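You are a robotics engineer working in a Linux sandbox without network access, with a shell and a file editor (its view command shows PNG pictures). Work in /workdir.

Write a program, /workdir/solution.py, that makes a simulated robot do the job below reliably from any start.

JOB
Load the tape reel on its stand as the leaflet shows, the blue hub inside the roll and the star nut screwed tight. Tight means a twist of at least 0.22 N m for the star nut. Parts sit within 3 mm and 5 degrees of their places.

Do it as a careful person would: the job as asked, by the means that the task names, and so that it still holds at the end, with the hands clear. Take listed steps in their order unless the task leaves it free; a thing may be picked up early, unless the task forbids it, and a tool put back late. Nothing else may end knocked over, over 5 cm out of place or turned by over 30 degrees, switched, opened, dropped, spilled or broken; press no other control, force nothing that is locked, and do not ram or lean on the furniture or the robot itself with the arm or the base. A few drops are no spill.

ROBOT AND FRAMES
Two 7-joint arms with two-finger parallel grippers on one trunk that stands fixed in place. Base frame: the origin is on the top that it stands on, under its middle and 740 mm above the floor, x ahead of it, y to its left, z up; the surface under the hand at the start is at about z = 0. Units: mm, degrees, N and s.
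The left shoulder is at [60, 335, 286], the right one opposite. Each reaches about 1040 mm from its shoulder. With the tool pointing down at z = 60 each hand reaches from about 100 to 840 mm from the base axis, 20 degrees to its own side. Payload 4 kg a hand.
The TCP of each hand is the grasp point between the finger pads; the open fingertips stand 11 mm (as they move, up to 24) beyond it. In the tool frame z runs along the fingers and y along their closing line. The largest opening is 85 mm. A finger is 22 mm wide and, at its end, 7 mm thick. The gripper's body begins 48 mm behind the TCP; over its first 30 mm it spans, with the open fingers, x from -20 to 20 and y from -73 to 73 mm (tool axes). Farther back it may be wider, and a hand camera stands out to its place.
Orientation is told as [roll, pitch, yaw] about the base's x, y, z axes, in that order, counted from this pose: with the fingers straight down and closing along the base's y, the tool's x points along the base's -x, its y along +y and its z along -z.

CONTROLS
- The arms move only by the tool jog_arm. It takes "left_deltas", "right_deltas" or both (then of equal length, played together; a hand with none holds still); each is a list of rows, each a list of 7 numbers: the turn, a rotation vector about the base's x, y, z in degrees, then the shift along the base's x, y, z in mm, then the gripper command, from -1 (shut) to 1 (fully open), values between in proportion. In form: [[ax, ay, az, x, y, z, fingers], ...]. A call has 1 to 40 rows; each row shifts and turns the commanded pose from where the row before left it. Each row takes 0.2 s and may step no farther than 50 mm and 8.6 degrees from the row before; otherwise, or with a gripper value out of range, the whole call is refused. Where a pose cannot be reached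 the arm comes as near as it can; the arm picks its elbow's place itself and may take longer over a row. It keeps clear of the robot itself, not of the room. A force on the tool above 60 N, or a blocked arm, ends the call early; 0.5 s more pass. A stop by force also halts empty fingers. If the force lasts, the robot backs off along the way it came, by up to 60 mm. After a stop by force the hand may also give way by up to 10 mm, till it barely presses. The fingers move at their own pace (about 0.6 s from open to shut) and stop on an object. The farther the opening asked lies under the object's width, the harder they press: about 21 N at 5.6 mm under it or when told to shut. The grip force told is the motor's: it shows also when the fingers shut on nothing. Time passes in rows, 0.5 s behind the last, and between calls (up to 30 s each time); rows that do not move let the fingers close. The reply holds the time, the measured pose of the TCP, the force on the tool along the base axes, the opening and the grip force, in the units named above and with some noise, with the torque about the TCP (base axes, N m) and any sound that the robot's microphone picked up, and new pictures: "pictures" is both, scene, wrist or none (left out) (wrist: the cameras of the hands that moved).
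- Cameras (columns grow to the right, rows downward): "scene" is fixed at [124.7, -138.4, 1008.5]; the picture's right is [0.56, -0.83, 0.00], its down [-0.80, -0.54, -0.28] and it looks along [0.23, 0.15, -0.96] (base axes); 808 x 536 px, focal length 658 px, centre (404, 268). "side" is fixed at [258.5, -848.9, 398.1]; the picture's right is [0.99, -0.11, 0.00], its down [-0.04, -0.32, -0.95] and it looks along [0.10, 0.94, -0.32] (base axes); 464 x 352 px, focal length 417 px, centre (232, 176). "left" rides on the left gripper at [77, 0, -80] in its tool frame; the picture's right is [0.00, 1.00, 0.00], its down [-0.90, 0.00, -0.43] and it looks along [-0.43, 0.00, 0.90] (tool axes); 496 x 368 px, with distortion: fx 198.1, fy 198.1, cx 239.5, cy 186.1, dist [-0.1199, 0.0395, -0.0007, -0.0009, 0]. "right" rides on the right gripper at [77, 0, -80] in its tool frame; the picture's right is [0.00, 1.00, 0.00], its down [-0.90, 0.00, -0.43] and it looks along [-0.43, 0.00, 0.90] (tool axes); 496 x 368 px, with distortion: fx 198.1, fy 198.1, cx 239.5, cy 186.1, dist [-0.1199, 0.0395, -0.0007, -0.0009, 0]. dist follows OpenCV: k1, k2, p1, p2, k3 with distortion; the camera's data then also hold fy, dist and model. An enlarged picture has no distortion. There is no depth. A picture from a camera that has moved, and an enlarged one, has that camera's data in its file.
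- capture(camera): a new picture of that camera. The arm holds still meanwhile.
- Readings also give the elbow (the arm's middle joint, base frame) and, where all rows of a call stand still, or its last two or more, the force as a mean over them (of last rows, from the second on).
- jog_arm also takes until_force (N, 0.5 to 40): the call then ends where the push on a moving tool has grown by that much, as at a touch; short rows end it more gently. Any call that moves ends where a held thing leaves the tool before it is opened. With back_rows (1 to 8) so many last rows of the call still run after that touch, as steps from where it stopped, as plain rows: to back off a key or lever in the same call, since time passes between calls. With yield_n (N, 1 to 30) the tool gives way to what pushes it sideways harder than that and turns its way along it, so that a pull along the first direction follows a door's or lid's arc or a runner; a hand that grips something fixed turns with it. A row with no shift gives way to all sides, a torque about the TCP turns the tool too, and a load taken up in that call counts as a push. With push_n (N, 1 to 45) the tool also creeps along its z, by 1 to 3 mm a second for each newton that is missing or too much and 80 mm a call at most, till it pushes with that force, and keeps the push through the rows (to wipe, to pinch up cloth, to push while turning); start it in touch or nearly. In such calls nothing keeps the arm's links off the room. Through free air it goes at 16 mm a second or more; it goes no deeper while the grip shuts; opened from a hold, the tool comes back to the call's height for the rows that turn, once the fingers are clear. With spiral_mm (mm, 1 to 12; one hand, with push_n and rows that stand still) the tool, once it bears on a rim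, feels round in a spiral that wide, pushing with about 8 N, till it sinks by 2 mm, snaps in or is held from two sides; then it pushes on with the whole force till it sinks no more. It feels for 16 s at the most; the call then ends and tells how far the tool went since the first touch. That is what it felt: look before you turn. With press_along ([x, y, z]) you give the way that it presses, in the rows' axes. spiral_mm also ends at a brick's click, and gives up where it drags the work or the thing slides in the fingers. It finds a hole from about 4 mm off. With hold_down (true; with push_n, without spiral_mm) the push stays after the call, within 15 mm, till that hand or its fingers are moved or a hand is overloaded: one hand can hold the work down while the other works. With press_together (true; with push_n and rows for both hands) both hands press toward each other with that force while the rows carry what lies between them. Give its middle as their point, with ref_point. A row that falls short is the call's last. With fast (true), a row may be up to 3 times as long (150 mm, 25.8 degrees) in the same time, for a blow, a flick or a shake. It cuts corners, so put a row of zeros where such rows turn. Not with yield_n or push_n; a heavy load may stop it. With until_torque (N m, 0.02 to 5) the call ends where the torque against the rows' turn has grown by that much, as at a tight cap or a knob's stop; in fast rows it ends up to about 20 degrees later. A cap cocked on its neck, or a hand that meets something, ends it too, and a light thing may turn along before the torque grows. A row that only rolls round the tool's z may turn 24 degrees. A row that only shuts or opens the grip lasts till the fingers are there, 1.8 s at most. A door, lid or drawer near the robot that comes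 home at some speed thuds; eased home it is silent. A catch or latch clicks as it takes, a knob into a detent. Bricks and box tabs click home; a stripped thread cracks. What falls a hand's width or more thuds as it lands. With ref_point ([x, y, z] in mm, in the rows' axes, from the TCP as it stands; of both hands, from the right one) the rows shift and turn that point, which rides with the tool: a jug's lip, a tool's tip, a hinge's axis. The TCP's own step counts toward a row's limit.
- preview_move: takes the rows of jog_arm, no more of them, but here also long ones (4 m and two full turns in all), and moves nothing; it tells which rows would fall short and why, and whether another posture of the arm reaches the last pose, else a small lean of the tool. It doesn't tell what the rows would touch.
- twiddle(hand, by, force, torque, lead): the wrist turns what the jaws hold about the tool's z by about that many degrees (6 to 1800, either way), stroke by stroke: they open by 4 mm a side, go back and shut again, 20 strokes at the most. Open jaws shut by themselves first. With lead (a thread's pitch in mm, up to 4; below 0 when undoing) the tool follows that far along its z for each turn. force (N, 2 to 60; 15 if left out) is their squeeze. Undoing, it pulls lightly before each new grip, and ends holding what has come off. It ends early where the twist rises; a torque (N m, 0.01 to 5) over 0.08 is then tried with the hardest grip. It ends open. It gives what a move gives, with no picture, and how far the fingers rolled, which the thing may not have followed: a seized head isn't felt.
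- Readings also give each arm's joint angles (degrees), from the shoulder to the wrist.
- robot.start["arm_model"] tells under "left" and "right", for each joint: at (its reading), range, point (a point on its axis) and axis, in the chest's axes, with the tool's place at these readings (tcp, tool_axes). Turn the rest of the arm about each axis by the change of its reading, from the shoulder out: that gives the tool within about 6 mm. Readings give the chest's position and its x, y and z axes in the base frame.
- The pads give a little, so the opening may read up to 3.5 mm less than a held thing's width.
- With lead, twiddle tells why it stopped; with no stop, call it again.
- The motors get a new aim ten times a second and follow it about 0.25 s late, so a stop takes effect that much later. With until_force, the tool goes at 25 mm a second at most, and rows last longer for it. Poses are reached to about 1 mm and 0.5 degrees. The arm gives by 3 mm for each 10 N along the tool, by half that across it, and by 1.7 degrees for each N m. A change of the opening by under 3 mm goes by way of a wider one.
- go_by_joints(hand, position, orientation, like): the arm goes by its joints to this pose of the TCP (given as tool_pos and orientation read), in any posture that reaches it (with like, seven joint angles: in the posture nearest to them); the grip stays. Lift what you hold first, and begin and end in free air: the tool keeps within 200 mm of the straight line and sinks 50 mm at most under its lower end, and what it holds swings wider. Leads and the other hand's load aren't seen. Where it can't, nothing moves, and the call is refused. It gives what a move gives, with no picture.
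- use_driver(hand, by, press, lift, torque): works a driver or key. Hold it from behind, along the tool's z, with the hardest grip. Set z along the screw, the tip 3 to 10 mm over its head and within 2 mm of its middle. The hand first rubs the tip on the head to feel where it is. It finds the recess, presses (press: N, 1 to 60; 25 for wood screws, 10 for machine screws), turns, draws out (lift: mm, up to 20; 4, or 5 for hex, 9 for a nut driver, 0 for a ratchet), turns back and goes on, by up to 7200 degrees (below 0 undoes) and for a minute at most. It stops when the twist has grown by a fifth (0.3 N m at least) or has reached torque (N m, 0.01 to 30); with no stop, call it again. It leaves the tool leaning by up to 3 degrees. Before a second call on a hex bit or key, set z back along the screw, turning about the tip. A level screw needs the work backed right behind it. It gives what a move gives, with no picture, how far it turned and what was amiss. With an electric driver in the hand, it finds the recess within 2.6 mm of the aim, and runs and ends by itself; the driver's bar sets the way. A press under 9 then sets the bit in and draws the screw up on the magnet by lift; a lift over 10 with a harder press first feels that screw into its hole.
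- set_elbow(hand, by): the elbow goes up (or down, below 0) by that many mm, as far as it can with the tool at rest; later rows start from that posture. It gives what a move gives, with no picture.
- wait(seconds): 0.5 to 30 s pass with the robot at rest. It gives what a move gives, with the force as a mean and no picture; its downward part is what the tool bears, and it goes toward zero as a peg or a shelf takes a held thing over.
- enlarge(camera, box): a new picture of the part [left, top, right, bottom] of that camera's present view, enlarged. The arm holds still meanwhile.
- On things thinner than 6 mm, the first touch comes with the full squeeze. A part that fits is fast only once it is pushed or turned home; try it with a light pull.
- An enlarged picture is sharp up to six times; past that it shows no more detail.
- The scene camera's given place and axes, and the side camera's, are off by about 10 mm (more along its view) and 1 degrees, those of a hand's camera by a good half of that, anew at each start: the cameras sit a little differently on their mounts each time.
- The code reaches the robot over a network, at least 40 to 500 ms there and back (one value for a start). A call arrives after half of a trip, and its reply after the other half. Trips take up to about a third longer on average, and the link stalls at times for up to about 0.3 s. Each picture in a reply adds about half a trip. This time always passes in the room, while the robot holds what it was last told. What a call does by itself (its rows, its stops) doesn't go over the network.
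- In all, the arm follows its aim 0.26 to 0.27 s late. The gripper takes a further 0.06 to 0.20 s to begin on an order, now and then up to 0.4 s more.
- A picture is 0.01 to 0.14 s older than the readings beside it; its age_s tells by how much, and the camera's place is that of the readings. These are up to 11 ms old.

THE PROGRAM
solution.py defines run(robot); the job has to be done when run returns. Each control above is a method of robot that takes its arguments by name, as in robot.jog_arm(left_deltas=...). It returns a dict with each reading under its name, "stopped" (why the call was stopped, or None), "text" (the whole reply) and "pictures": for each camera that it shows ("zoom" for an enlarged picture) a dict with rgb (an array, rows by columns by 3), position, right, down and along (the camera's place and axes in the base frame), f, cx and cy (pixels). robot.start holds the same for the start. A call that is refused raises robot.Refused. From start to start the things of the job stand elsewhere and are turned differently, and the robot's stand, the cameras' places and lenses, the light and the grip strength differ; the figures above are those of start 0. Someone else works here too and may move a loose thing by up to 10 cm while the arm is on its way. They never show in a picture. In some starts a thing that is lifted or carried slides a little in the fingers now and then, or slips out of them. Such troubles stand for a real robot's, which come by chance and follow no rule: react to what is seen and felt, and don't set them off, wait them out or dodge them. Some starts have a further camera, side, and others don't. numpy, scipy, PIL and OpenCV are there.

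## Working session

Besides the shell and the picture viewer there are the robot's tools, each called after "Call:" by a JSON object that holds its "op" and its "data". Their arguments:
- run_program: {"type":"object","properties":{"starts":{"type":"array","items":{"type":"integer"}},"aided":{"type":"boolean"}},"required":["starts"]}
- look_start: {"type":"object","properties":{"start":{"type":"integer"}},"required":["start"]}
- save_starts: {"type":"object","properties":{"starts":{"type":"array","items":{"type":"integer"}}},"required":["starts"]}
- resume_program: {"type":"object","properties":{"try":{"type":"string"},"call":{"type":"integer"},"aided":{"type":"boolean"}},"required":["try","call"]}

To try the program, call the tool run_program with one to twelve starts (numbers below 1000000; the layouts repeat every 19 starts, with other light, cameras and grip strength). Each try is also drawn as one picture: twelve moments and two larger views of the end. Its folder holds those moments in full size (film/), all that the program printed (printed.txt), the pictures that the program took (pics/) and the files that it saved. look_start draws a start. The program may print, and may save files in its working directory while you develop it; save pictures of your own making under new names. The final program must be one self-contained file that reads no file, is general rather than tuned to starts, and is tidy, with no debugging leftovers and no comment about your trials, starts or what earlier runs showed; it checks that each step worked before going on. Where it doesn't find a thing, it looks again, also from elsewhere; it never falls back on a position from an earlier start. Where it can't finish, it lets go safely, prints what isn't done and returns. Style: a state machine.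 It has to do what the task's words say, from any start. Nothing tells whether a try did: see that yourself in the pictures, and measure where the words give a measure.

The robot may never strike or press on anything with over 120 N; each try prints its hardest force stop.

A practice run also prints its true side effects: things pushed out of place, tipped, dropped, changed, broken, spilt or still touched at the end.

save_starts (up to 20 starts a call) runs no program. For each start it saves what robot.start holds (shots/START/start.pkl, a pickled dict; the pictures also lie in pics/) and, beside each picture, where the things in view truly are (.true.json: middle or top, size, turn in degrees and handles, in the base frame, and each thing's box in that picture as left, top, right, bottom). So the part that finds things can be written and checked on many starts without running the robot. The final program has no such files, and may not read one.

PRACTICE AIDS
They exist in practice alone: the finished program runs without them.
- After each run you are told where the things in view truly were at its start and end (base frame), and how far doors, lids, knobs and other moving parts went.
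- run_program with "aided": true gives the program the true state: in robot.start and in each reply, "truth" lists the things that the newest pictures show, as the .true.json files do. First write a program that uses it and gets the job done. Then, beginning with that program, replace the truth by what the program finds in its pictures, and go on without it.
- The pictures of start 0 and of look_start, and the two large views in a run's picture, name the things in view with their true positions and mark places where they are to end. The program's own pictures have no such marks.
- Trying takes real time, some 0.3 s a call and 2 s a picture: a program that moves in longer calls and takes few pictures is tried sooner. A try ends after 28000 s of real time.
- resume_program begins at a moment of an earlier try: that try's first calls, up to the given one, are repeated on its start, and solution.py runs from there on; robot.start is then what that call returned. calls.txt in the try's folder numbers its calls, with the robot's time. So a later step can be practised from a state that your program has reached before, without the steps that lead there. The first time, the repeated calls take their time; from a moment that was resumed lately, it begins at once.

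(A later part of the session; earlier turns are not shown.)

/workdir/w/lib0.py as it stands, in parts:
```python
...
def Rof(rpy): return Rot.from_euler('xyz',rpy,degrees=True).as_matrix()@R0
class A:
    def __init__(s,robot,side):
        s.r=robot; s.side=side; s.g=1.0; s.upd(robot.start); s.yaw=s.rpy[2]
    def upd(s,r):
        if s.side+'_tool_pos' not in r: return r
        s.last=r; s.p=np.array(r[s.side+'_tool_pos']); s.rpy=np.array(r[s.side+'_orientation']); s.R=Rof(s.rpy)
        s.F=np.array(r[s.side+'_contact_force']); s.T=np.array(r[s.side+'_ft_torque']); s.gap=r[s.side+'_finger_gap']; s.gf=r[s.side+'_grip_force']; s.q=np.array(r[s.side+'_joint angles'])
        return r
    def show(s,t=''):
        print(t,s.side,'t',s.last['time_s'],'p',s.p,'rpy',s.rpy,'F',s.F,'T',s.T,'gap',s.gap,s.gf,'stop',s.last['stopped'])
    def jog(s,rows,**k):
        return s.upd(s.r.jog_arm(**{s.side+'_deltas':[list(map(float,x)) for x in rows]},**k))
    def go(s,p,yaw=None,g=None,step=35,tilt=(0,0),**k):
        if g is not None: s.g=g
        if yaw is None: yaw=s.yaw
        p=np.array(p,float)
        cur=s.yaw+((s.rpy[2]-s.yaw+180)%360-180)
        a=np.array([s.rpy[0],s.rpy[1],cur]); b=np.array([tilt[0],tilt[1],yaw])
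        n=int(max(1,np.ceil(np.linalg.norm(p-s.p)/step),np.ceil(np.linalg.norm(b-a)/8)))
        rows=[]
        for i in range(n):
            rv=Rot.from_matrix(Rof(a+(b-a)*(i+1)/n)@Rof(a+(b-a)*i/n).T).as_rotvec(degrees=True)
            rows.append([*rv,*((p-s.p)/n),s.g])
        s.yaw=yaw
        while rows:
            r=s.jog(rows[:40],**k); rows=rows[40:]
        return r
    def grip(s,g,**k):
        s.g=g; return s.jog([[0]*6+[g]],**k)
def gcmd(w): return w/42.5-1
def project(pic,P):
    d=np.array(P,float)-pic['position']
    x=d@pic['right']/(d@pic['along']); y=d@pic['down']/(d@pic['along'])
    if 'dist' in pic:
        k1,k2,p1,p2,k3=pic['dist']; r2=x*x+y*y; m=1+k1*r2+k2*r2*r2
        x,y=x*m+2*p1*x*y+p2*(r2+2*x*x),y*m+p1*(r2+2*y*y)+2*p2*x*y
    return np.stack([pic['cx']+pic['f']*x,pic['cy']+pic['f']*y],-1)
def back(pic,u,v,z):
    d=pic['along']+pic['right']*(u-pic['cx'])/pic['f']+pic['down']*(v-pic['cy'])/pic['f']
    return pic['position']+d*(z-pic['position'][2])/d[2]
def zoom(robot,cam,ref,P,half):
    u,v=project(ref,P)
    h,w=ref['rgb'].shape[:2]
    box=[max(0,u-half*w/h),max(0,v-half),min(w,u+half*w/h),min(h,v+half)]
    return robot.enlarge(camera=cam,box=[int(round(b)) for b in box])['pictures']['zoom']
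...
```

Call:
{"op": "run_program", "data": {"starts": [0], "aided": true}}

```text
start 0: the program ran to its end; ended at 22 s after 17 calls; force stops 0; side effects: none; picture: runs/003_start0/film.png
truly, at the start (base frame, mm): cork brake ring middle [434.0, 265.0, 5.0], turned 2.0 degrees; grey flange middle [141.0, 116.0, 8.0], turned 73.0 degrees; fresh tape roll middle [445.0, 114.0, 10.0], turned 163.0 degrees; blue core hub middle [428.0, -29.0, 17.0], turned -91.0 degrees; white flange middle [331.0, -289.0, 8.0], turned -20.0 degrees; thrust collar middle [220.0, -46.0, 6.0], turned 100.0 degrees; star nut middle [485.0, -113.0, 11.0], turned -89.0 degrees; leaflet middle [658.0, -108.0, 133.0], turned -87.0 degrees
truly, at the end (base frame, mm): cork brake ring middle [434.0, 265.0, 5.0], turned 2.0 degrees; grey flange middle [141.0, 116.0, 8.0], turned 73.0 degrees; fresh tape roll middle [445.0, 114.0, 10.0], turned 163.0 degrees; blue core hub middle [428.0, -29.0, 17.0], turned -91.0 degrees; white flange middle [331.0, -289.0, 8.0], turned -20.0 degrees; thrust collar middle [220.0, -46.0, 6.0], turned 100.0 degrees; star nut middle [485.0, -113.0, 11.0], turned -89.0 degrees; leaflet middle [658.0, -108.0, 133.0], turned -87.0 degrees
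size': [132.0, 132.0, 16.0], 'yaw': -20.0, 'tilt': 0, 'foot_top_z': [0.0, 16.0]}, {'name': 'thrust collar', 'centre': [220.0, -46.0, 6.0], 'size': [44.0, 44.0, 12.0], 'yaw': 100.0, 'tilt': 0, 'foot_top_z': [0.0, 12.0]}, {'name': 'star nut', 'centre': [485.0, -113.0, 11.0], 'size': [48.0, 43.0, 21.0], 'yaw': -89.0, 'tilt': 0, 'foot_top_z': [0.0, 21.0]}, {'name': 'leaflet', 'centre': [658.0, -108.0, 133.0], 'size': [420.0, 193.0, 265.0], 'yaw': -87.0, 'tilt': 0, 'foot_top_z': [0.0, 265.0]}], 'pictures': {}}
{'stopped': None, 'text': 'every row is in reach', 'every row is in reach': '', 'truth': [{'name': 'cork brake ring', 'centre': [434.0, 265.0, 5.0], 'size': [48.0, 48.0, 10.0], 'yaw': 2.0, 'tilt': 0, 'foot_top_z': [0.0, 10.0]}, {'name': 'grey flange', 'centre': [141.0, 116.0, 8.0], 'size': [132.0, 132.0, 16.0], 'yaw': 73.0, 'tilt': 0, 'foot_top_z': [0.0, 16.0]}, {'name': 'fresh tape roll', 'centre': [445.0, 114.0, 10.0], 'size': [112.0, 112.0, 20.0], 'yaw': 163.0, 'tilt': 0, 'foot_top_z': [0.0, 20.0]}, {'name': 'blue core hub', 'centre': [428.0, -29.0, 17.0], 'size': [75.0, 75.0, 34.0], 'yaw': -91.0, 'tilt': 0, 'foot_top_z': [0.0, 34.0]}, {'name': 'white flange', 'centre': [331.0, -289.0, 8.0], 'size': [132.0, 132.0, 16.0], 'yaw': -20.0, 'tilt': 0, 'foot_top_z': [0.0, 16.0]}, {'name': 'thrust collar', 'centre': [220.0, -46.0, 6.0], 'size': [44.0, 44.0, 12.0], 'yaw': 100.0, 'tilt': 0, 'foot_top_z': [0.0, 12.0]}, {'name': 'star nut', 'centre': [485.0, -113.0, 11.0], 'size': [48.0, 43.0, 21.0], 'yaw': -89.0, 'tilt': 0, 'foot_top_z': [0.0, 21.0]}, {'name': 'leaflet', 'centre': [658.0, -108.0, 133.0], 'size': [420.0, 193.0, 265.0], 'yaw': -87.0, 'tilt': 0, 'foot_top_z': [0.0, 265.0]}], 'pictures': {}}
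time_s: 21.6
left_tool_pos: [298.8, 479.7, 349.4]
left_orientation: [0.0, 0.0, 0.0]
left_contact_force: [-0.4, -0.5, 0.0]
left_mean force: [0.01, 0.26, 0.08]
left_ft_torque: [0.04, -0.02, -0.02]
left_finger_gap: 85.5
left_grip_force: 0.1
left_joint angles: [-100.7, 36.8, -114.9, 101.1, 33.1, 95.4, 164.1]
left_elbow: [0.8, 571.9, 625.6]
right_tool_pos: [323.1, -96.0, 149.3]
right_orientation: [0.1, -0.1, 89.9]
right_contact_force: [-0.1, 0.0, -0.2]
right_mean force: [-0.13, 0.08, -0.01]
right_ft_torque: [0.02, -0.03, 0.07]
right_finger_gap: 85.2
right_grip_force: 0.1
right_joint angles: [43.9, 18.5, 3.3, 117.5, -1.7, 44.1, -129.6]
right_elbow: [159.3, -243.6, 683.7]
chest position: [0.0, -0.0, 285.7]
chest axes: [[1.0, 0.0, 0.0], [0.0, 1.0, 0.0], [0.0, 0.0, 1.0]]
```

```bash
cd /workdir; sed "s/'truth'.*//" runs/003_start0/printed.txt | cut -c1-400 | sed -n '2p;21,42p'; python3 -c "
import pickle,cv2,numpy as np
v=pickle.load(open('runs/003_start0/views.pkl','rb'))
cv2.imwrite('w/t.png',np.vstack([np.hstack([x['zoom']['rgb'][:368,:496,::-1] for x in v[:2]]+[v[0]['wide']['rgb'][:,:,::-1]]),np.hstack([x['zoom']['rgb'][:368,:496,::-1] for x in v[2:]]+[v[3]['wide']['rgb'][:,:,::-1]])]))
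for x in v: print(x['p'],x['rpy'],{k:a for k,a in x['zoom'].items() if k!='rgb'},x['zoom']['rgb'].shape, x['wide']['position'], x['wide']['along'])
"
```

```text
[321.98 -96.44  12.  ]
left joints allow a turn about the tool's z of: [40.0, -360.0]
chest position: [0.0, -0.0, 285.7]
chest axes: [[1.0, 0.0001, 0.0], [-0.0001, 1.0, 0.0], [0.0, 0.0, 1.0]]
[321.98 -96.44 170.  ] right t 7.0 p [322.  -95.6 170.1] rpy [-0.2 -0.1 -0.1] F [-0.5  0.7  0.5] T [ 0.   -0.04 -0.03] gap 85.2 0.0 stop None
[ -4.1  30.9 -64.9 114.2  34.   56.7 102.4] [271.8, -356.4, 653.5]
 right t 7.8 p [322.4 -95.8 170.5] rpy [ 0.  -0.1  0. ] F [ 0.1 -1.2  0. ] T [0.   0.   0.03] gap 85.2 0.0 stop None
[321.98 -96.44 170.  ] right t 10.9 p [322.4 -97.7 169.8] rpy [  0.3   0.2 -90.1] F [ 0.3 -1.   1.1] T [-0.02  0.    0.  ] gap 85.2 0.1 stop None
[ 10.5  20.8 -39.7 115.2  17.5  49.5  30.1] [205.9, -311.5, 679.5]
 right t 11.7 p [321.8 -96.4 169.7] rpy [ -0.1  -0.1 -89.9] F [ 1.5 -1.   0.3] T [-0.03 -0.01  0.01] gap 85.2 0.2 stop None
[321.98 -96.44 170.  ] right t 14.9 p [321.3 -97.4 169.7] rpy [  -0.1    0.3 -179.8] F [-0.5 -0.2  0.2] T [-0.01  0.   -0.03] gap 85.2 0.0 stop None
[ 27.5  17.1 -17.6 115.8   7.1  47.9 -48.9] [172.7, -278.5, 691.8]
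 right t 15.7 p [323.2 -96.1 169.6] rpy [   0.2   -0.2 -179.9] F [ 0.2  0.2 -0.2] T [ 0.01 -0.01  0.02] gap 85.2 0.1 stop None
[321.98 -96.44 150.  ] right t 18.8 p [320.7 -96.4 151.1] rpy [ 0.1 -0.1 89.7] F [ 0.2 -0.5 -0.5] T [ 0.01 -0.01 -0.01] gap 85.2 0.0 stop None
[  44.2   18.1    3.4  117.7   -1.7   44.3 -130. ] [155.9, -243.6, 684.8]
 right t 19.6 p [323.3 -95.9 149.3] rpy [ 0.1 -0.1 89.9] F [-0.5 -0.2 -0.6] T [0.01 0.01 0.02] gap 85.2 0.0 stop None
{'stopped': None, 'text': 'every row is in reach', 'every row is in reach': '', 
{'stopped': None, 'text': 'right hand would fall short: row 2 (row 2: joint 4 at its end (1 is at the shoulder); short by 155.0 mm and 0.0 degrees; no clear posture reaches the last pose from here)', 'right hand would fall short': 'row 2 (row 2: joint 4 at its end (1 is at the shoulder); short by 155.0 mm and 0.0 degrees; no clear posture reaches the last pose from here)', 
{'stopped': None, 'text': 'every row is in reach', 'every row is in reach': '', 
time_s: 21.6
left_tool_pos: [298.8, 479.7, 349.4]
left_orientation: [0.0, 0.0, 0.0]
left_contact_force: [-0.4, -0.5, 0.0]
[322.4 -95.8 170.5] [ 0.  -0.1  0. ] {'position': array([245.1, -95.2, 250.9]), 'right': array([8.e-04, 1.e+00, 1.e-04]), 'down': array([ 9.015e-01, -8.000e-04,  4.327e-01]), 'along': array([ 4.327e-01, -2.000e-04, -9.015e-01]), 'f': 459.2, 'cx': 248.6, 'cy': 252.0, 'age_s': 0.018} (369, 496, 3) [245.  -95.3 250.9] [ 4.323e-01 -4.000e-04 -9.017e-01]
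[321.8 -96.4 169.7] [ -0.1  -0.1 -89.9] {'position': array([321.7, -18.9, 249.7]), 'right': array([ 1.    ,  0.0014, -0.0019]), 'down': array([ 0.0021, -0.9017,  0.4324]), 'along': array([-0.0012, -0.4324, -0.9017]), 'f': 459.2, 'cx': 246.1, 'cy': 249.4, 'age_s': 0.034} (369, 496, 3) [321.6 -19.  249.7] [-0.0012 -0.4324 -0.9017]
[323.2 -96.1 169.6] [   0.2   -0.2 -179.9] {'position': array([400.1, -95.2, 249.9]), 'right': array([ 6.0e-04, -1.0e+00,  4.7e-03]), 'down': array([-0.9017,  0.0015,  0.4322]), 'along': array([-0.4322, -0.0044, -0.9017]), 'f': 456.9, 'cx': 247.3, 'cy': 249.1, 'age_s': 0.029} (369, 496, 3) [400.  -95.3 249.9] [-0.4323 -0.0045 -0.9017]
[323.3 -95.9 149.3] [ 0.1 -0.1 89.9] {'position': array([ 323. , -172.5,  229.5]), 'right': array([-1.    ,  0.0012,  0.0012]), 'down': array([0.0016, 0.9023, 0.4311]), 'along': array([-6.000e-04,  4.311e-01, -9.023e-01]), 'f': 460.2, 'cx': 246.0, 'cy': 239.6, 'age_s': 0.025} (369, 496, 3) [ 323.1 -172.5  229.5] [-6.000e-04  4.311e-01 -9.022e-01]
```

View /workdir/w/t.png

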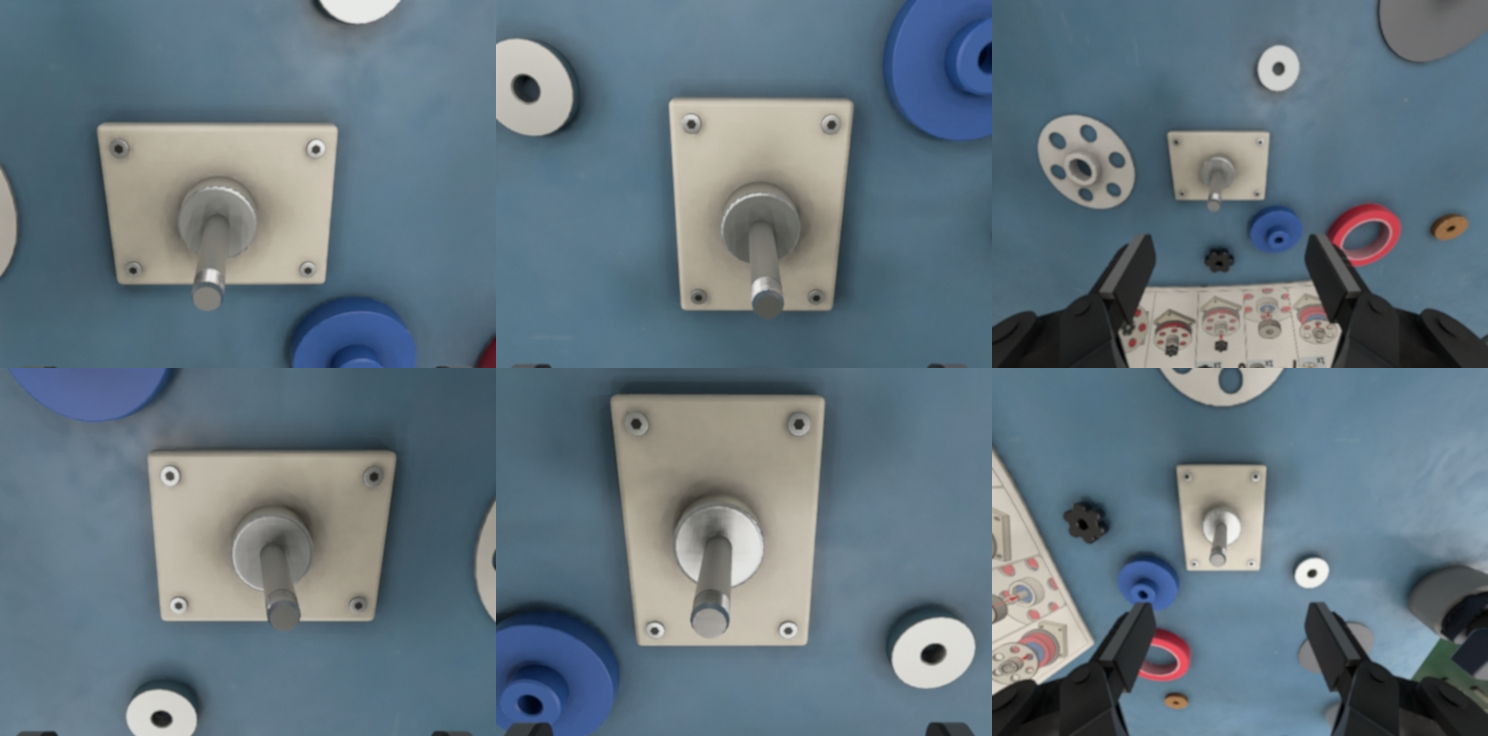

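```bash
cd /workdir; sed "s/'truth'.*//" runs/003_start0/printed.txt | cut -c1-300 | sed -n '3,22p'; cat > w/b.py <<'E'
exec(open('w/lib0.py').read())
from scipy.optimize import least_squares
V=pickle.load(open('runs/003_start0/views.pkl','rb'))
# corners order: (-x,-y),(-x,+y),(+x,+y),(+x,-y)
g=[[(119,149),(316,149),(308,270),(133,270)],
   [(691-496,124),(698-496,297),(816-496,297),(831-496,124)],
   [(358,605-368),(179,605-368),(170,476-368),(374,477-368)],
   [(788-496,630-368),(798-496,424-368),(636-496,424-368),(654-496,630-368)]]
g[1]=[g[1][1],g[1][0],g[1][3],g[1][2]]
g[3]=[g[3][1],g[3][0],g[3][3],g[3][2]]
tips=[(207,296),(768-496,304),(284,616-368),(710-496,622-368)]
obs=[]
for v,gg in zip(V,g):
    im=v['zoom']['rgb'].astype(float).mean(2); o=[]
    for (u,w) in gg:
        for _ in range(4):
            yy,xx=np.mgrid[int(w)-5:int(w)+7,int(u)-5:int(u)+7]
            p=im[yy,xx]; m=np.hypot(xx-u,yy-w)<5.2
            wt=np.clip((np.percentile(p[m],80)+p[m].min())/2-p,0,None)*m
            u,w=(wt*xx).sum()/wt.sum(),(wt*yy).sum()/wt.sum()
        o.append((u,w))
    obs.append(np.array(o))
    print([back(v['zoom'],*x,12)[:2] for x in o])
def cor(pic,x):
    C=np.stack([pic['right'],pic['down'],pic['along']],1)
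    C2=C@Rot.from_rotvec(x[3:6],degrees=True).as_matrix()
    return dict(pic,position=pic['position']+C@x[:3],right=C2[:,0],down=C2[:,1],along=C2[:,2])
def res(x):
    c,s=np.cos(x[8]),np.sin(x[8]); r=[]
    P=np.array([[x[6]+c*a*x[9]-s*b*x[10],x[7]+s*a*x[9]+c*b*x[10],x[11]] for a,b in [(-1,-1),(-1,1),(1,1),(1,-1)]])
    for v,o,t in zip(V,obs,tips):
        p=cor(v['zoom'],x)
        q=project(p,P); d=np.linalg.norm(q[:,None]-o[None],axis=2).argmin(1)
        r+=list((q-o[d]).ravel()); r+=list(0.3*(project(p,[x[6],x[7],x[12]])-t))
    return np.r_[r,x[:3]*.05,x[3:6]*.3,(x[11]-13)*1]
s=least_squares(res,[0,0,0,0,0,0,322,-96,0,35,50,13,100]); print(s.x); print(s.fun)
E
python3 w/b.py
```

```text
 left t 4.6 p [298.9 480.2 349.5] rpy [-0.1 -0.2  0.1] F [-1.2 -0.3 -0.3] T [0.05 0.   0.  ] gap 85.5 0.1 stop None
time_s: 4.6
left_tool_pos: [298.9, 480.2, 349.5]
left_orientation: [-0.1, -0.2, 0.1]
left_contact_force: [-1.2, -0.3, -0.3]
left_ft_torque: [0.05, 0.0, 0.0]
left_finger_gap: 85.5
left_grip_force: 0.1
left_joint angles: [-100.9, 37.0, -115.0, 101.1, 33.2, 95.3, 164.1]
left_elbow: [-2.2, 567.6, 624.7]
right_tool_pos: [460.1, -289.5, 346.9]
right_orientation: [0.1, -0.1, 0.0]
right_contact_force: [-0.1, 0.3, -0.4]
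right_ft_torque: [0.02, 0.01, -0.03]
right_finger_gap: 85.2
right_grip_force: 0.1
right_joint angles: [-41.9, 30.0, -78.5, 83.5, 29.3, 89.8, 145.1]
right_elbow: [206.6, -474.4, 651.8]
left joints allow a turn about the tool's z of: [40.0, -360.0]
chest position: [0.0, -0.0, 285.7]
[array([ 300.03, -163.16]), array([300.37, -60.34]), array([371.7, -60.6]), array([ 371.54, -163.5 ])]
[array([ 294.82, -165.16]), array([295.32, -62.37]), array([366.49, -62.49]), array([ 366.05, -165.24])]
[array([ 293.43, -159.7 ]), array([293.52, -56.98]), array([364.93, -57.25]), array([ 364.6 , -159.96])]
[array([ 297.99, -158.11]), array([298.27, -54.97]), array([370.01, -55.03]), array([ 369.46, -158.43])]
[  -0.89   -3.09    5.13    0.11    0.61   -0.22  332.23 -109.74    0.     34.59   49.85   13.02   99.46]
[-0.19  0.07 -0.1  -0.07 -0.15 -0.13 -0.2   0.08 -0.13  0.18  0.1  -0.05  0.07 -0.41  0.24 -0.23  0.24 -0.21  0.1   0.21 -0.03  0.2   0.01  0.21  0.14  0.22  0.01  0.22  0.1  -0.    0.09  0.08 -0.19
 -0.13  0.05 -0.03 -0.02  0.18 -0.25 -0.44 -0.04 -0.15  0.26  0.03  0.18 -0.07  0.02]
```

```bash
cd /workdir; cat w/lib0.py > solution.py; cat >> solution.py <<'E'
def run(robot):
    L=A(robot,'left'); R=A(robot,'right')
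    L.go([300,480,350])
    R.go([330,-200,180],-90); R.show('tgt 330 -200 180')
    for i in range(4):
        R.jog([[0]*6+[1]]); R.show('zero')
    R.upd(robot.wait(seconds=2)); R.show('wait')
    for d in [(.5,0,0)]*4+[(-.5,0,0)]*4+[(0,.5,0)]*3+[(0,-1,0)]*3:
        R.jog([[0,0,0,*d,1]]); print(d,R.p,R.rpy)
    R.go([450,-300,100],-90)
    for w in [85,60,48,30,18,0]:
        R.go([450,-300,35],-90,g=gcmd(w)); R.grip(R.g)
        r=R.jog([[0,0,0,0,0,-2,R.g]]*16,until_force=4); R.show('touch %d'%w)
        if w==85: print(r['text'][:300])
        R.upd(robot.wait(seconds=1)); print('   ',R.p,R.last['right_mean force'])
    R.go([450,-300,150]); R.go([332.2,-109.7,150]); R.go([332.2,-109.7,132]); R.show()
    r=R.jog([[0,0,0,0,0,-1,R.g]]*20,until_force=3); R.show('tip')
    R.upd(robot.wait(seconds=1)); print('   ',R.p,R.last['right_mean force'])
    R.go([332.2,-109.7,150]); R.go([332.2,-109.7,150],g=gcmd(28)); R.grip(R.g); R.go([332.2,-109.7,70]); R.show()
    r=R.jog([[0,0,0,0,0,-1,R.g]]*25,until_force=3); R.show('shoulder/palm')
    R.upd(robot.wait(seconds=1)); print('   ',R.p,R.last['right_mean force'])
    w=robot.capture(camera='side')['pictures']['side']
    zoom(robot,'side',w,[332,-110,90],50)
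    robot.capture(camera='right')
    R.go([332.2,-109.7,105]); R.grip(-1); R.grip(-1); R.show('grip spindle')
    R.upd(robot.wait(seconds=1)); print('   ',R.p,R.last['right_mean force'])
    R.grip(gcmd(18)); R.go([332.2,-109.7,180])
    R.go([332.2,-180,180]); R.go([332.2,-180,100])
    zoom(robot,'side',w,[332,-180,150],60)
    R.grip(gcmd(62)); zoom(robot,'side',w,[332,-180,150],60)
    R.go([332.2,-180,100],0); zoom(robot,'side',w,[332,-180,150],80)
E
```

```text
(no output)
```

Call:
{"op": "run_program", "data": {"starts": [0]}}

```text
start 0: the program ran to its end; ended at 95 s after 73 calls; force stops 0; side effects: none; picture: runs/004_start0/film.png
truly, at the start (base frame, mm): cork brake ring middle [434.0, 265.0, 5.0], turned 2.0 degrees; grey flange middle [141.0, 116.0, 8.0], turned 73.0 degrees; fresh tape roll middle [445.0, 114.0, 10.0], turned 163.0 degrees; blue core hub middle [428.0, -29.0, 17.0], turned -91.0 degrees; white flange middle [331.0, -289.0, 8.0], turned -20.0 degrees; thrust collar middle [220.0, -46.0, 6.0], turned 100.0 degrees; star nut middle [485.0, -113.0, 11.0], turned -89.0 degrees; leaflet middle [658.0, -108.0, 133.0], turned -87.0 degrees
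truly, at the end (base frame, mm): cork brake ring middle [434.0, 265.0, 5.0], turned 2.0 degrees; grey flange middle [141.0, 116.0, 8.0], turned 73.0 degrees; fresh tape roll middle [445.0, 114.0, 10.0], turned 163.0 degrees; blue core hub middle [428.0, -29.0, 17.0], turned -91.0 degrees; white flange middle [331.0, -289.0, 8.0], turned -20.0 degrees; thrust collar middle [220.0, -46.0, 6.0], turned 100.0 degrees; star nut middle [485.0, -113.0, 11.0], turned -89.0 degrees; leaflet middle [658.0, -108.0, 133.0], turned -87.0 degrees
.    18.8] [0.1, 0.22, 0.55]
touch 48 right t 43.7 p [ 448.3 -299.5   21.5] rpy [  0.    0.  -90.3] F [ 0.2 -0.3  0. ] T [ 0.   -0.03 -0.01] gap 48.4 0.1 stop stopped in row 9 (right hand): the force on the tool changed by as much as was asked; the commanded pose now lies on the row's line, as far along as the tool got
    [ 449.7 -299.8   21.4] [0.24, -0.1, 0.2]
touch 30 right t 49.5 p [ 451.3 -299.3   23.6] rpy [  0.    0.  -89.8] F [-0.4 -0.4  0. ] T [-0.03 -0.01  0.  ] gap 30.6 0.1 stop stopped in row 8 (right hand): the force on the tool changed by as much as was asked; the commanded pose now lies on the row's line, as far along as the tool got
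    [ 451.3 -299.2   23.6] [-0.29, 0.13, 0.22]
touch 18 right t 55.3 p [ 448.8 -300.1   24.3] rpy [  0.    0.  -90.3] F [-0.5  0.3  2.1] T [-0.02  0.01  0.04] gap 18.2 0.2 stop stopped in row 8 (right hand): the force on the tool changed by as much as was asked; the commanded pose now lies on the row's line, as far along as the tool got
    [ 449.  -300.    24.3] [-0.14, -0.17, 0.09]
touch 0 right t 61.2 p [ 449.6 -300.9   23.8] rpy [ -0.1   0.  -90.2] F [-0.1 -0.7 -0.1] T [ 0.01  0.01 -0.01] gap 0.0 17.3 stop stopped in row 9 (right hand): the force on the tool changed by as much as was asked; the commanded pose now lies on the row's line, as far along as the tool got
    [ 449.7 -301.    23.8] [-0.11, 0.12, 0.31]
 right t 67.1 p [ 332.9 -109.3  131.4] rpy [  0.2   0.2 -89.7] F [ 0.6 -0.2 -0.3] T [ 0.    0.   -0.02] gap 0.0 16.5 stop None
tip right t 69.5 p [ 333.2 -109.   124.6] rpy [  0.1   0.2 -89.7] F [-0.6  0.2  0.2] T [ 0.03  0.02 -0.02] gap 0.0 16.5 stop stopped in row 9 (right hand): the force on the tool changed by as much as was asked; the commanded pose now lies on the row's line, as far along as the tool got
    [ 333.2 -109.   124.6] [-0.17, -0.21, 0.0]
 right t 75.3 p [ 333.8 -110.3   70.5] rpy [ -0.5  -0.2 -89.7] F [ 0.1  0.5 -0.2] T [ 0.01 -0.01 -0.02] gap 28.2 0.1 stop None
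shoulder/palm right t 79.6 p [ 332.7 -110.4   53.9] rpy [ -0.4  -0.2 -89.7] F [-0.2 -0.1  1. ] T [-0.01 -0.02 -0.03] gap 28.2 0.0 stop stopped in row 19 (right hand): the force on the tool changed by as much as was asked; the commanded pose now lies on the row's line, as far along as the tool got
    [ 332.7 -110.4   53.9] [0.24, -0.14, 0.27]
grip spindle right t 84.5 p [ 332.  -109.6  105.4] rpy [  0.2   0.1 -90.1] F [-1.9 -0.4  1.3] T [0.03 0.04 0.09] gap 12.1 21.4 stop None
    [ 332.  -109.6  105.4] [-2.54, 0.33, 0.45]
```

```bash
cd /workdir; sed "s/stop stopped.*/STOP/" runs/004_start0/printed.txt | cut -c1-200 | head -34; ls runs/004_start0/pics/*.png | tail -7;  python3 -c "
import cv2,numpy as np,glob
f=sorted(glob.glob('runs/004_start0/pics/*zoom.png'))
im=[cv2.resize(cv2.imread(x),(696,528),interpolation=cv2.INTER_CUBIC) for x in f]
cv2.imwrite('w/t.png',np.vstack([np.hstack(im[:2]),np.hstack(im[2:4])]))
"; cat runs/004_start0/pics/*zoom.json
```

```text
tgt 330 -200 180 right t 7.5 p [ 330.8 -199.8  179.7] rpy [  0.1   0.  -90.1] F [-0.5  0.6  0.5] T [ 0.01 -0.04 -0.03] gap 85.2 0.0 stop None
zero right t 8.3 p [ 330.8 -199.9  179.7] rpy [  0.2   0.2 -89.9] F [ 0.1 -1.2  0. ] T [ 0.   -0.03  0.02] gap 85.2 0.0 stop None
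zero right t 9.1 p [ 330.8 -199.8  179.7] rpy [  0.1   0.2 -89.9] F [-0.1 -0.9  0.1] T [ 0.01 -0.04  0.04] gap 85.2 0.1 stop None
zero right t 9.9 p [ 330.8 -199.9  179.7] rpy [  0.1   0.2 -89.9] F [ 0.1  0.7 -0.6] T [-0.02  0.02  0.01] gap 85.2 0.2 stop None
zero right t 10.7 p [ 330.8 -199.9  179.7] rpy [  0.1   0.2 -89.9] F [-0.6 -0.5 -0.3] T [ 0.03 -0.01 -0.03] gap 85.2 0.0 stop None
wait right t 13.2 p [ 330.8 -199.9  179.7] rpy [  0.1   0.2 -89.9] F [ 0.2 -0.3  0. ] T [ 0.01  0.04 -0.02] gap 85.2 0.0 stop None
(0.5, 0, 0) [ 331.7 -199.4  179.7] [  0.1   0.1 -89.9]
(0.5, 0, 0) [ 331.6 -199.4  179.7] [  0.1   0.2 -89.9]
(0.5, 0, 0) [ 332.4 -198.9  179.7] [  0.1   0.2 -89.9]
(0.5, 0, 0) [ 332.3 -199.   179.7] [  0.1   0.2 -89.9]
(-0.5, 0, 0) [ 332.1 -200.4  179.7] [  0.1   0.2 -90. ]
(-0.5, 0, 0) [ 330.9 -200.2  181.2] [  0.2   0.1 -89.9]
(-0.5, 0, 0) [ 330.8 -200.1  181. ] [  0.1   0.2 -89.9]
(-0.5, 0, 0) [ 329.9 -200.6  180.6] [  0.1   0.2 -89.9]
(0, 0.5, 0) [ 330.1 -199.1  179.4] [  0.1   0.2 -89.9]
(0, 0.5, 0) [ 330.2 -199.2  179.5] [  0.1   0.2 -89.9]
(0, 0.5, 0) [ 330.2 -199.2  179.5] [  0.1   0.2 -89.9]
(0, -1, 0) [ 330.8 -200.3  180.5] [  0.2   0.2 -89.9]
(0, -1, 0) [ 330.8 -200.3  180.4] [  0.1   0.2 -89.9]
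(0, -1, 0) [ 331.3 -201.3  180.6] [  0.1   0.2 -89.9]
touch 85 right t 31.4 p [ 450.9 -298.9   10.8] rpy [  0.1   0.  -89.7] F [-0.8  0.3  1.7] T [0.01 0.04 0.  ] gap 85.2 0.1 STOP
time_s: 31.4
left_tool_pos: [298.5, 479.8, 348.5]
left_orientation: [0.0, 0.0, 0.0]
left_contact_force: [-0.7, -0.4, -0.2]
left_ft_torque: [-0.01, -0.06, 0.03]
left_finger_gap: 85.5
left_grip_force: 0.1
left_joint angles: [-100.8, 36.9, -114.8, 101.3, 33.2, 95.2, 164.1]
left_elbow: [-0.9, 573.9, 621
    [ 450.9 -299.1   10.8] [-0.1, 0.04, 0.34]
touch 60 right t 37.7 p [ 450.1 -301.    18.8] rpy [  0.1   0.  -89.8] F [ 1.8 -0.5  1.3] T [ 0.01  0.02 -0.02] gap 60.3 0.0 STOP
    [ 450.1 -301.    18.8] [0.1, 0.22, 0.55]
touch 48 right t 43.7 p [ 448.3 -299.5   21.5] rpy [  0.    0.  -90.3] F [ 0.2 -0.3  0. ] T [ 0.   -0.03 -0.01] gap 48.4 0.1 STOP
runs/004_start0/pics/000_side.png
runs/004_start0/pics/071_side.png
runs/004_start0/pics/072_zoom.png
runs/004_start0/pics/073_right.png
runs/004_start0/pics/083_zoom.png
runs/004_start0/pics/086_zoom.png
runs/004_start0/pics/088_zoom.png
{"position": [258.5, -848.9, 398.1], "right": [0.9939, -0.1107, 0.0], "down": [-0.0358, -0.3214, -0.9463], "along": [0.1047, 0.9405, -0.3234], "f": 1466.5, "cx": 247.8, "cy": 81.0, "age_s": 0.083}{"position": [258.5, -848.9, 398.1], "right": [0.9939, -0.1107, 0.0], "down": [-0.0358, -0.3214, -0.9463], "along": [0.1047, 0.9405, -0.3234], "f": 1215.8, "cx": 233.5, "cy": 146.8, "age_s": 0.039}{"position": [258.5, -848.9, 398.1], "right": [0.9939, -0.1107, 0.0], "down": [-0.0358, -0.3214, -0.9463], "along": [0.1047, 0.9405, -0.3234], "f": 1215.8, "cx": 233.5, "cy": 146.8, "age_s": 0.059}{"position": [258.5, -848.9, 398.1], "right": [0.9939, -0.1107, 0.0], "down": [-0.0358, -0.3214, -0.9463], "along": [0.1047, 0.9405, -0.3234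], "f": 916.2, "cx": 233.1, "cy": 154.0, "age_s": 0.084}
```

View /workdir/w/t.png

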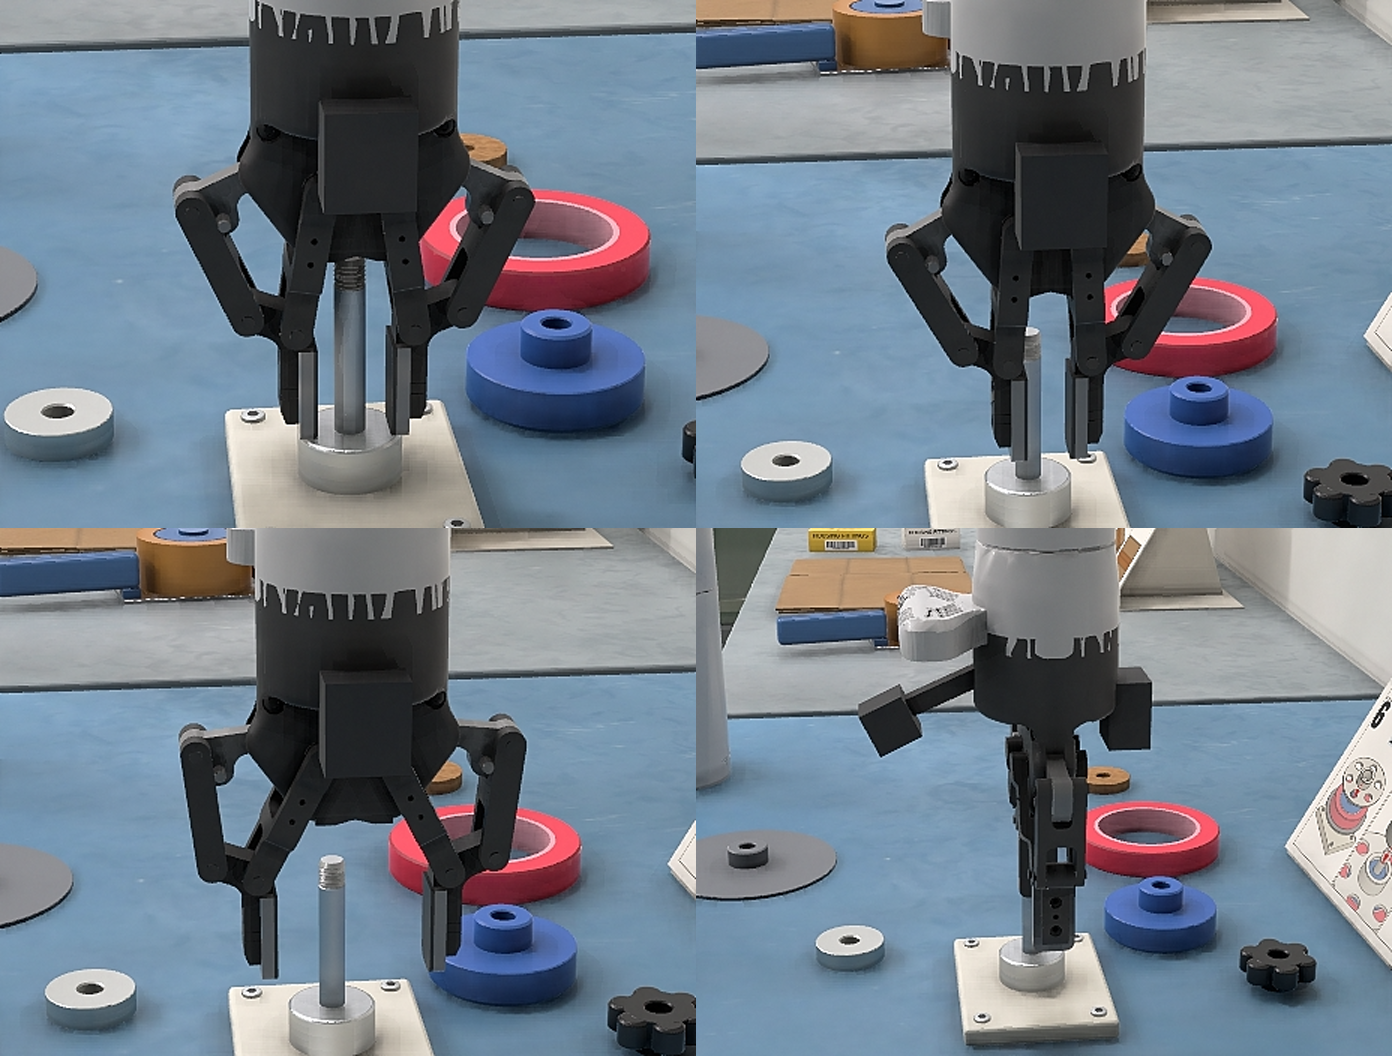

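```bash
cd /workdir; python3 - <<'E'
s=open('w/lib0.py').read()
a=s.index('    def go(s'); b=s.index('    def grip(')
s=s[:a]+'''    def go(s,p,yaw=None,g=None,step=35,tilt=(0,0),**k):
        if g is not None: s.g=g
        if yaw is None: yaw=s.c_rpy[2]
        p=np.array(p,float)
        a=s.c_rpy; b=np.array([tilt[0],tilt[1],yaw],float)
        n=int(max(1,np.ceil(np.linalg.norm(p-s.c)/step),np.ceil(np.linalg.norm(b-a)/8)))
        rows=[]
        for i in range(n):
            rv=Rot.from_matrix(Rof(a+(b-a)*(i+1)/n)@Rof(a+(b-a)*i/n).T).as_rotvec(degrees=True)
            rows.append([*rv,*((p-s.c)/n),s.g])
        c0=s.c; s.c=p; s.c_rpy=b
        while rows:
            r=s.jog(rows[:40],**k); rows=rows[40:]
            if r['stopped']:
                d=p-c0; L=np.linalg.norm(d)
                if L>0: s.c=c0+d*((s.p-c0)@d)/L/L
                break
        return r
    def sync(s):
        s.c=s.p.copy(); s.c_rpy=s.rpy+[0,0,360*np.round((s.c_rpy[2]-s.rpy[2])/360)]
    def fine(s,p):
        p=np.array(p,float); s.go(p)
        for i in range(3):
            e=p-s.p
            if np.hypot(*e[:2])<.5: break
            s.go(s.c+[e[0]*.8,e[1]*.8,0])
    def mean(s):
        s.upd(s.r.wait(seconds=1)); return np.array(s.last[s.side+'_mean force'])
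'''+s[b:]
s=s.replace("s.yaw=s.rpy[2]","s.c=s.p.copy(); s.c_rpy=s.rpy.copy()").replace("'stop',s.last['stopped'])","'stop',str(s.last['stopped'])[:70],[l for l in s.last['text'].split('\\n') if 'sound' in l or 'heard' in l])")
s+='''
def ext(w): return np.interp(w,[0,18,30,48,60,72,85],[24,24.3,23.7,21.5,19,15.6,11])
'''
open('w/lib0.py','w').write(s)
E
cat w/lib0.py > solution.py; cat >> solution.py <<'E'
def run(robot):
    L=A(robot,'left'); R=A(robot,'right'); S=np.array([332.2,-109.7])
    park={'left':[300,480,300],'right':[300,-480,300]}
    T={t['name']:t for t in robot.start['truth']}
    R.go(park['right'])
    views=[]
    def pic(a,tag,P,half):
        w=robot.capture(camera=a.side)['pictures'][a.side]
        z=zoom(robot,a.side,w,P,half)
        views.append(dict(tag=tag,side=a.side,p=a.p,rpy=a.rpy,gap=a.gap,wide=w,zoom=z))
        pickle.dump(views,open('views.pkl','wb'))
    sw=robot.start['pictures']['side']
    for name,a,w,tip,seat,yaw in [('cork brake ring',L,48,3,30,0),('grey flange',L,30,5,40,90),('fresh tape roll',L,48,3,43,0),('blue core hub',R,30,22.5,43,-90),('white flange',R,44,5,63,-90),('thrust collar',R,44,2.5,79,-90),('star nut',R,43,8,100,T['star nut']['yaw'])]:
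        print('=====',name)
        o=L if a is R else R
        if np.linalg.norm(o.c-park[o.side])>5: o.go(park[o.side])
        c=np.array(T[name]['centre'][:2]); h=tip+ext(w)
        pre=w+18 if 'roll' not in name else 34
        a.go([*c,max(a.c[2],160)],yaw,g=gcmd(85)); a.go([*c,110])
        pic(a,'hover '+name,[*c,10],90)
        a.fine([*c,h+25]); a.grip(gcmd(pre)); a.go([*c,h],step=5,until_force=5); a.show('down')
        a.grip(-1 if 'roll' not in name else 1); a.grip(a.g); a.show('grip')
        a.go([*c,h+20],step=8); print('weight',a.mean()); a.show('lift')
        a.go([*c,h+115],step=25); a.go([*S,h+115]); a.fine([*S,h+105]); a.show('over')
        pic(a,'hand '+name,[*S,115],130)
        r=zoom(robot,'side',sw,[*S,110],45)
        r=robot.capture(camera='scene'); print([t for t in r['truth'] if t['name']==name])
        a.go([a.c[0],a.c[1],h+seat-3],step=4,until_force=6); a.show('insert'); print('bottom z',a.p[2]-h,a.mean())
        if 'nut' in name: break
        a.grip(gcmd(w+10 if 'roll' not in name else 36)); a.show('open')
        a.go([a.c[0],a.c[1],150],step=20); a.grip(1)
        pic(a,'placed '+name,[*S,60],110)
        r=robot.capture(camera='scene'); print([t for t in r['truth'] if t['name']==name])
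        zoom(robot,'side',sw,[*S,70],45)
E
```

```text
(no output)
```

Call:
{"op": "run_program", "data": {"starts": [0], "aided": true}}

```text
start 0: the program ran to its end; ended at 213 s after 210 calls; force stops 0; side effects: reel nut is still touched; picture: runs/005_start0/film.png
truly, at the start (base frame, mm): cork brake ring middle [434.0, 265.0, 5.0], turned 2.0 degrees; grey flange middle [141.0, 116.0, 8.0], turned 73.0 degrees; fresh tape roll middle [445.0, 114.0, 10.0], turned 163.0 degrees; blue core hub middle [428.0, -29.0, 17.0], turned -91.0 degrees; white flange middle [331.0, -289.0, 8.0], turned -20.0 degrees; thrust collar middle [220.0, -46.0, 6.0], turned 100.0 degrees; star nut middle [485.0, -113.0, 11.0], turned -89.0 degrees; leaflet middle [658.0, -108.0, 133.0], turned -87.0 degrees
truly, at the end (base frame, mm): cork brake ring middle [332.0, -110.0, 35.0], turned 2.0 degrees; grey flange middle [154.0, 61.0, 8.0], turned 71.0 degrees; fresh tape roll middle [446.0, 113.0, 10.0], turned 163.0 degrees; blue core hub middle [332.0, -110.0, 57.0], turned -91.0 degrees; white flange middle [332.0, -110.0, 68.0], turned -19.0 degrees; thrust collar middle [332.0, -110.0, 82.0], turned 103.0 degrees; star nut middle [332.0, -110.0, 110.0], turned -89.0 degrees; leaflet middle [658.0, -108.0, 133.0], turned -87.0 degrees; blue tape gun middle [266.0, 819.0, 29.0], turned 10.0 degrees
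.0 stop None []
bottom z 61.41111111111112 [-0.59 -0.08  1.58]
open right t 157.3 p [ 332.1 -109.4   87.3] rpy [  0.   -0.1 -90. ] F [ 0.7 -1.3  0.5] T [-0.02 -0.01 -0.01] gap 54.2 0.2 stop None []
[{'name': 'white flange', 'centre': [332.0, -110.0, 68.0], 'size': [132.0, 132.0, 16.0], 'yaw': -19.0, 'tilt': 0, 'foot_top_z': [60.0, 76.0]}]
===== thrust collar
down right t 169.5 p [220.2 -45.9  25.1] rpy [  0.   -0.1 -90. ] F [ 0.6 -0.2 -0.2] T [-0.02  0.01 -0.02] gap 62.7 0.1 stop None []
grip right t 171.8 p [220.2 -45.9  25.1] rpy [  0.   -0.1 -89.9] F [0.7 0.9 0.4] T [ 0.01 -0.03 -0.02] gap 43.1 21.2 stop None []
weight [ 0.06 -0.08 -0.35]
lift right t 174.6 p [219.8 -47.4  45.4] rpy [  0.   -0.1 -89.9] F [-0.3  0.3 -0.3] T [ 0.    0.   -0.01] gap 43.1 20.8 stop None []
over right t 181.2 p [ 332.4 -109.7  131.5] rpy [  0.   -0.1 -89.9] F [-0.2  0.1  0.2] T [-0.02  0.04 -0.01] gap 43.1 20.8 stop None []
[{'name': 'thrust collar', 'centre': [332.0, -109.0, 112.0], 'size': [44.0, 44.0, 12.0], 'yaw': 100.0, 'tilt': 0, 'foot_top_z': [106.0, 118.0]}]
insert right t 183.9 p [ 331.9 -109.1  101.7] rpy [  0.   -0.1 -89.9] F [ 2.   0.8 -1.1] T [0.   0.01 0.  ] gap 42.8 19.9 stop None []
bottom z 77.21111111111111 [ 1.4   1.41 -1.11]
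open right t 186.7 p [ 331.2 -109.7  101.4] rpy [  0.1  -0.1 -89.9] F [-0.3  0.4 -0.3] T [-0.01  0.03  0.02] gap 54.1 0.0 stop None []
[{'name': 'thrust collar', 'centre': [332.0, -110.0, 82.0], 'size': [44.0, 44.0, 12.0], 'yaw': 103.0, 'tilt': 0, 'foot_top_z': [76.0, 88.0]}]
===== star nut
down right t 199.4 p [ 483.8 -112.9   31.5] rpy [ -0.1   0.  -88.9] F [-0.7  0.4 -0.5] T [-0.02  0.   -0.02] gap 60.6 0.1 stop None []
grip right t 201.7 p [ 484.  -113.    31.5] rpy [  0.    0.  -88.9] F [ 0.3  0.  -0.3] T [-0.03  0.    0.  ] gap 43.1 20.8 stop None []
weight [-0.17  0.16 -0.34]
lift right t 204.5 p [ 483.2 -113.    51.5] rpy [  0.    0.  -88.9] F [-0.6  0.2 -1.3] T [-0.01  0.02  0.  ] gap 43.1 20.5 stop None []
over right t 209.2 p [ 332.3 -109.8  137.2] rpy [  0.1  -0.1 -89. ] F [ 0.8 -0.8 -1.1] T [-0.02  0.    0.  ] gap 43.1 21.1 stop None []
[{'name': 'star nut', 'centre': [332.0, -110.0, 116.0], 'size': [48.0, 43.0, 21.0], 'yaw': -89.0, 'tilt': 1, 'foot_top_z': [105.0, 127.0]}]
insert right t 210.9 p [ 332.1 -109.8  131. ] rpy [  0.1  -0.1 -88.9] F [-0.2  0.2  1. ] T [-0.02  0.01  0.  ] gap 43.1 21.1 stop stopped in row 2 (right hand): the force on the tool changed by as muc []
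bottom z 100.88888888888889 [-0.21  0.04  0.39]
```

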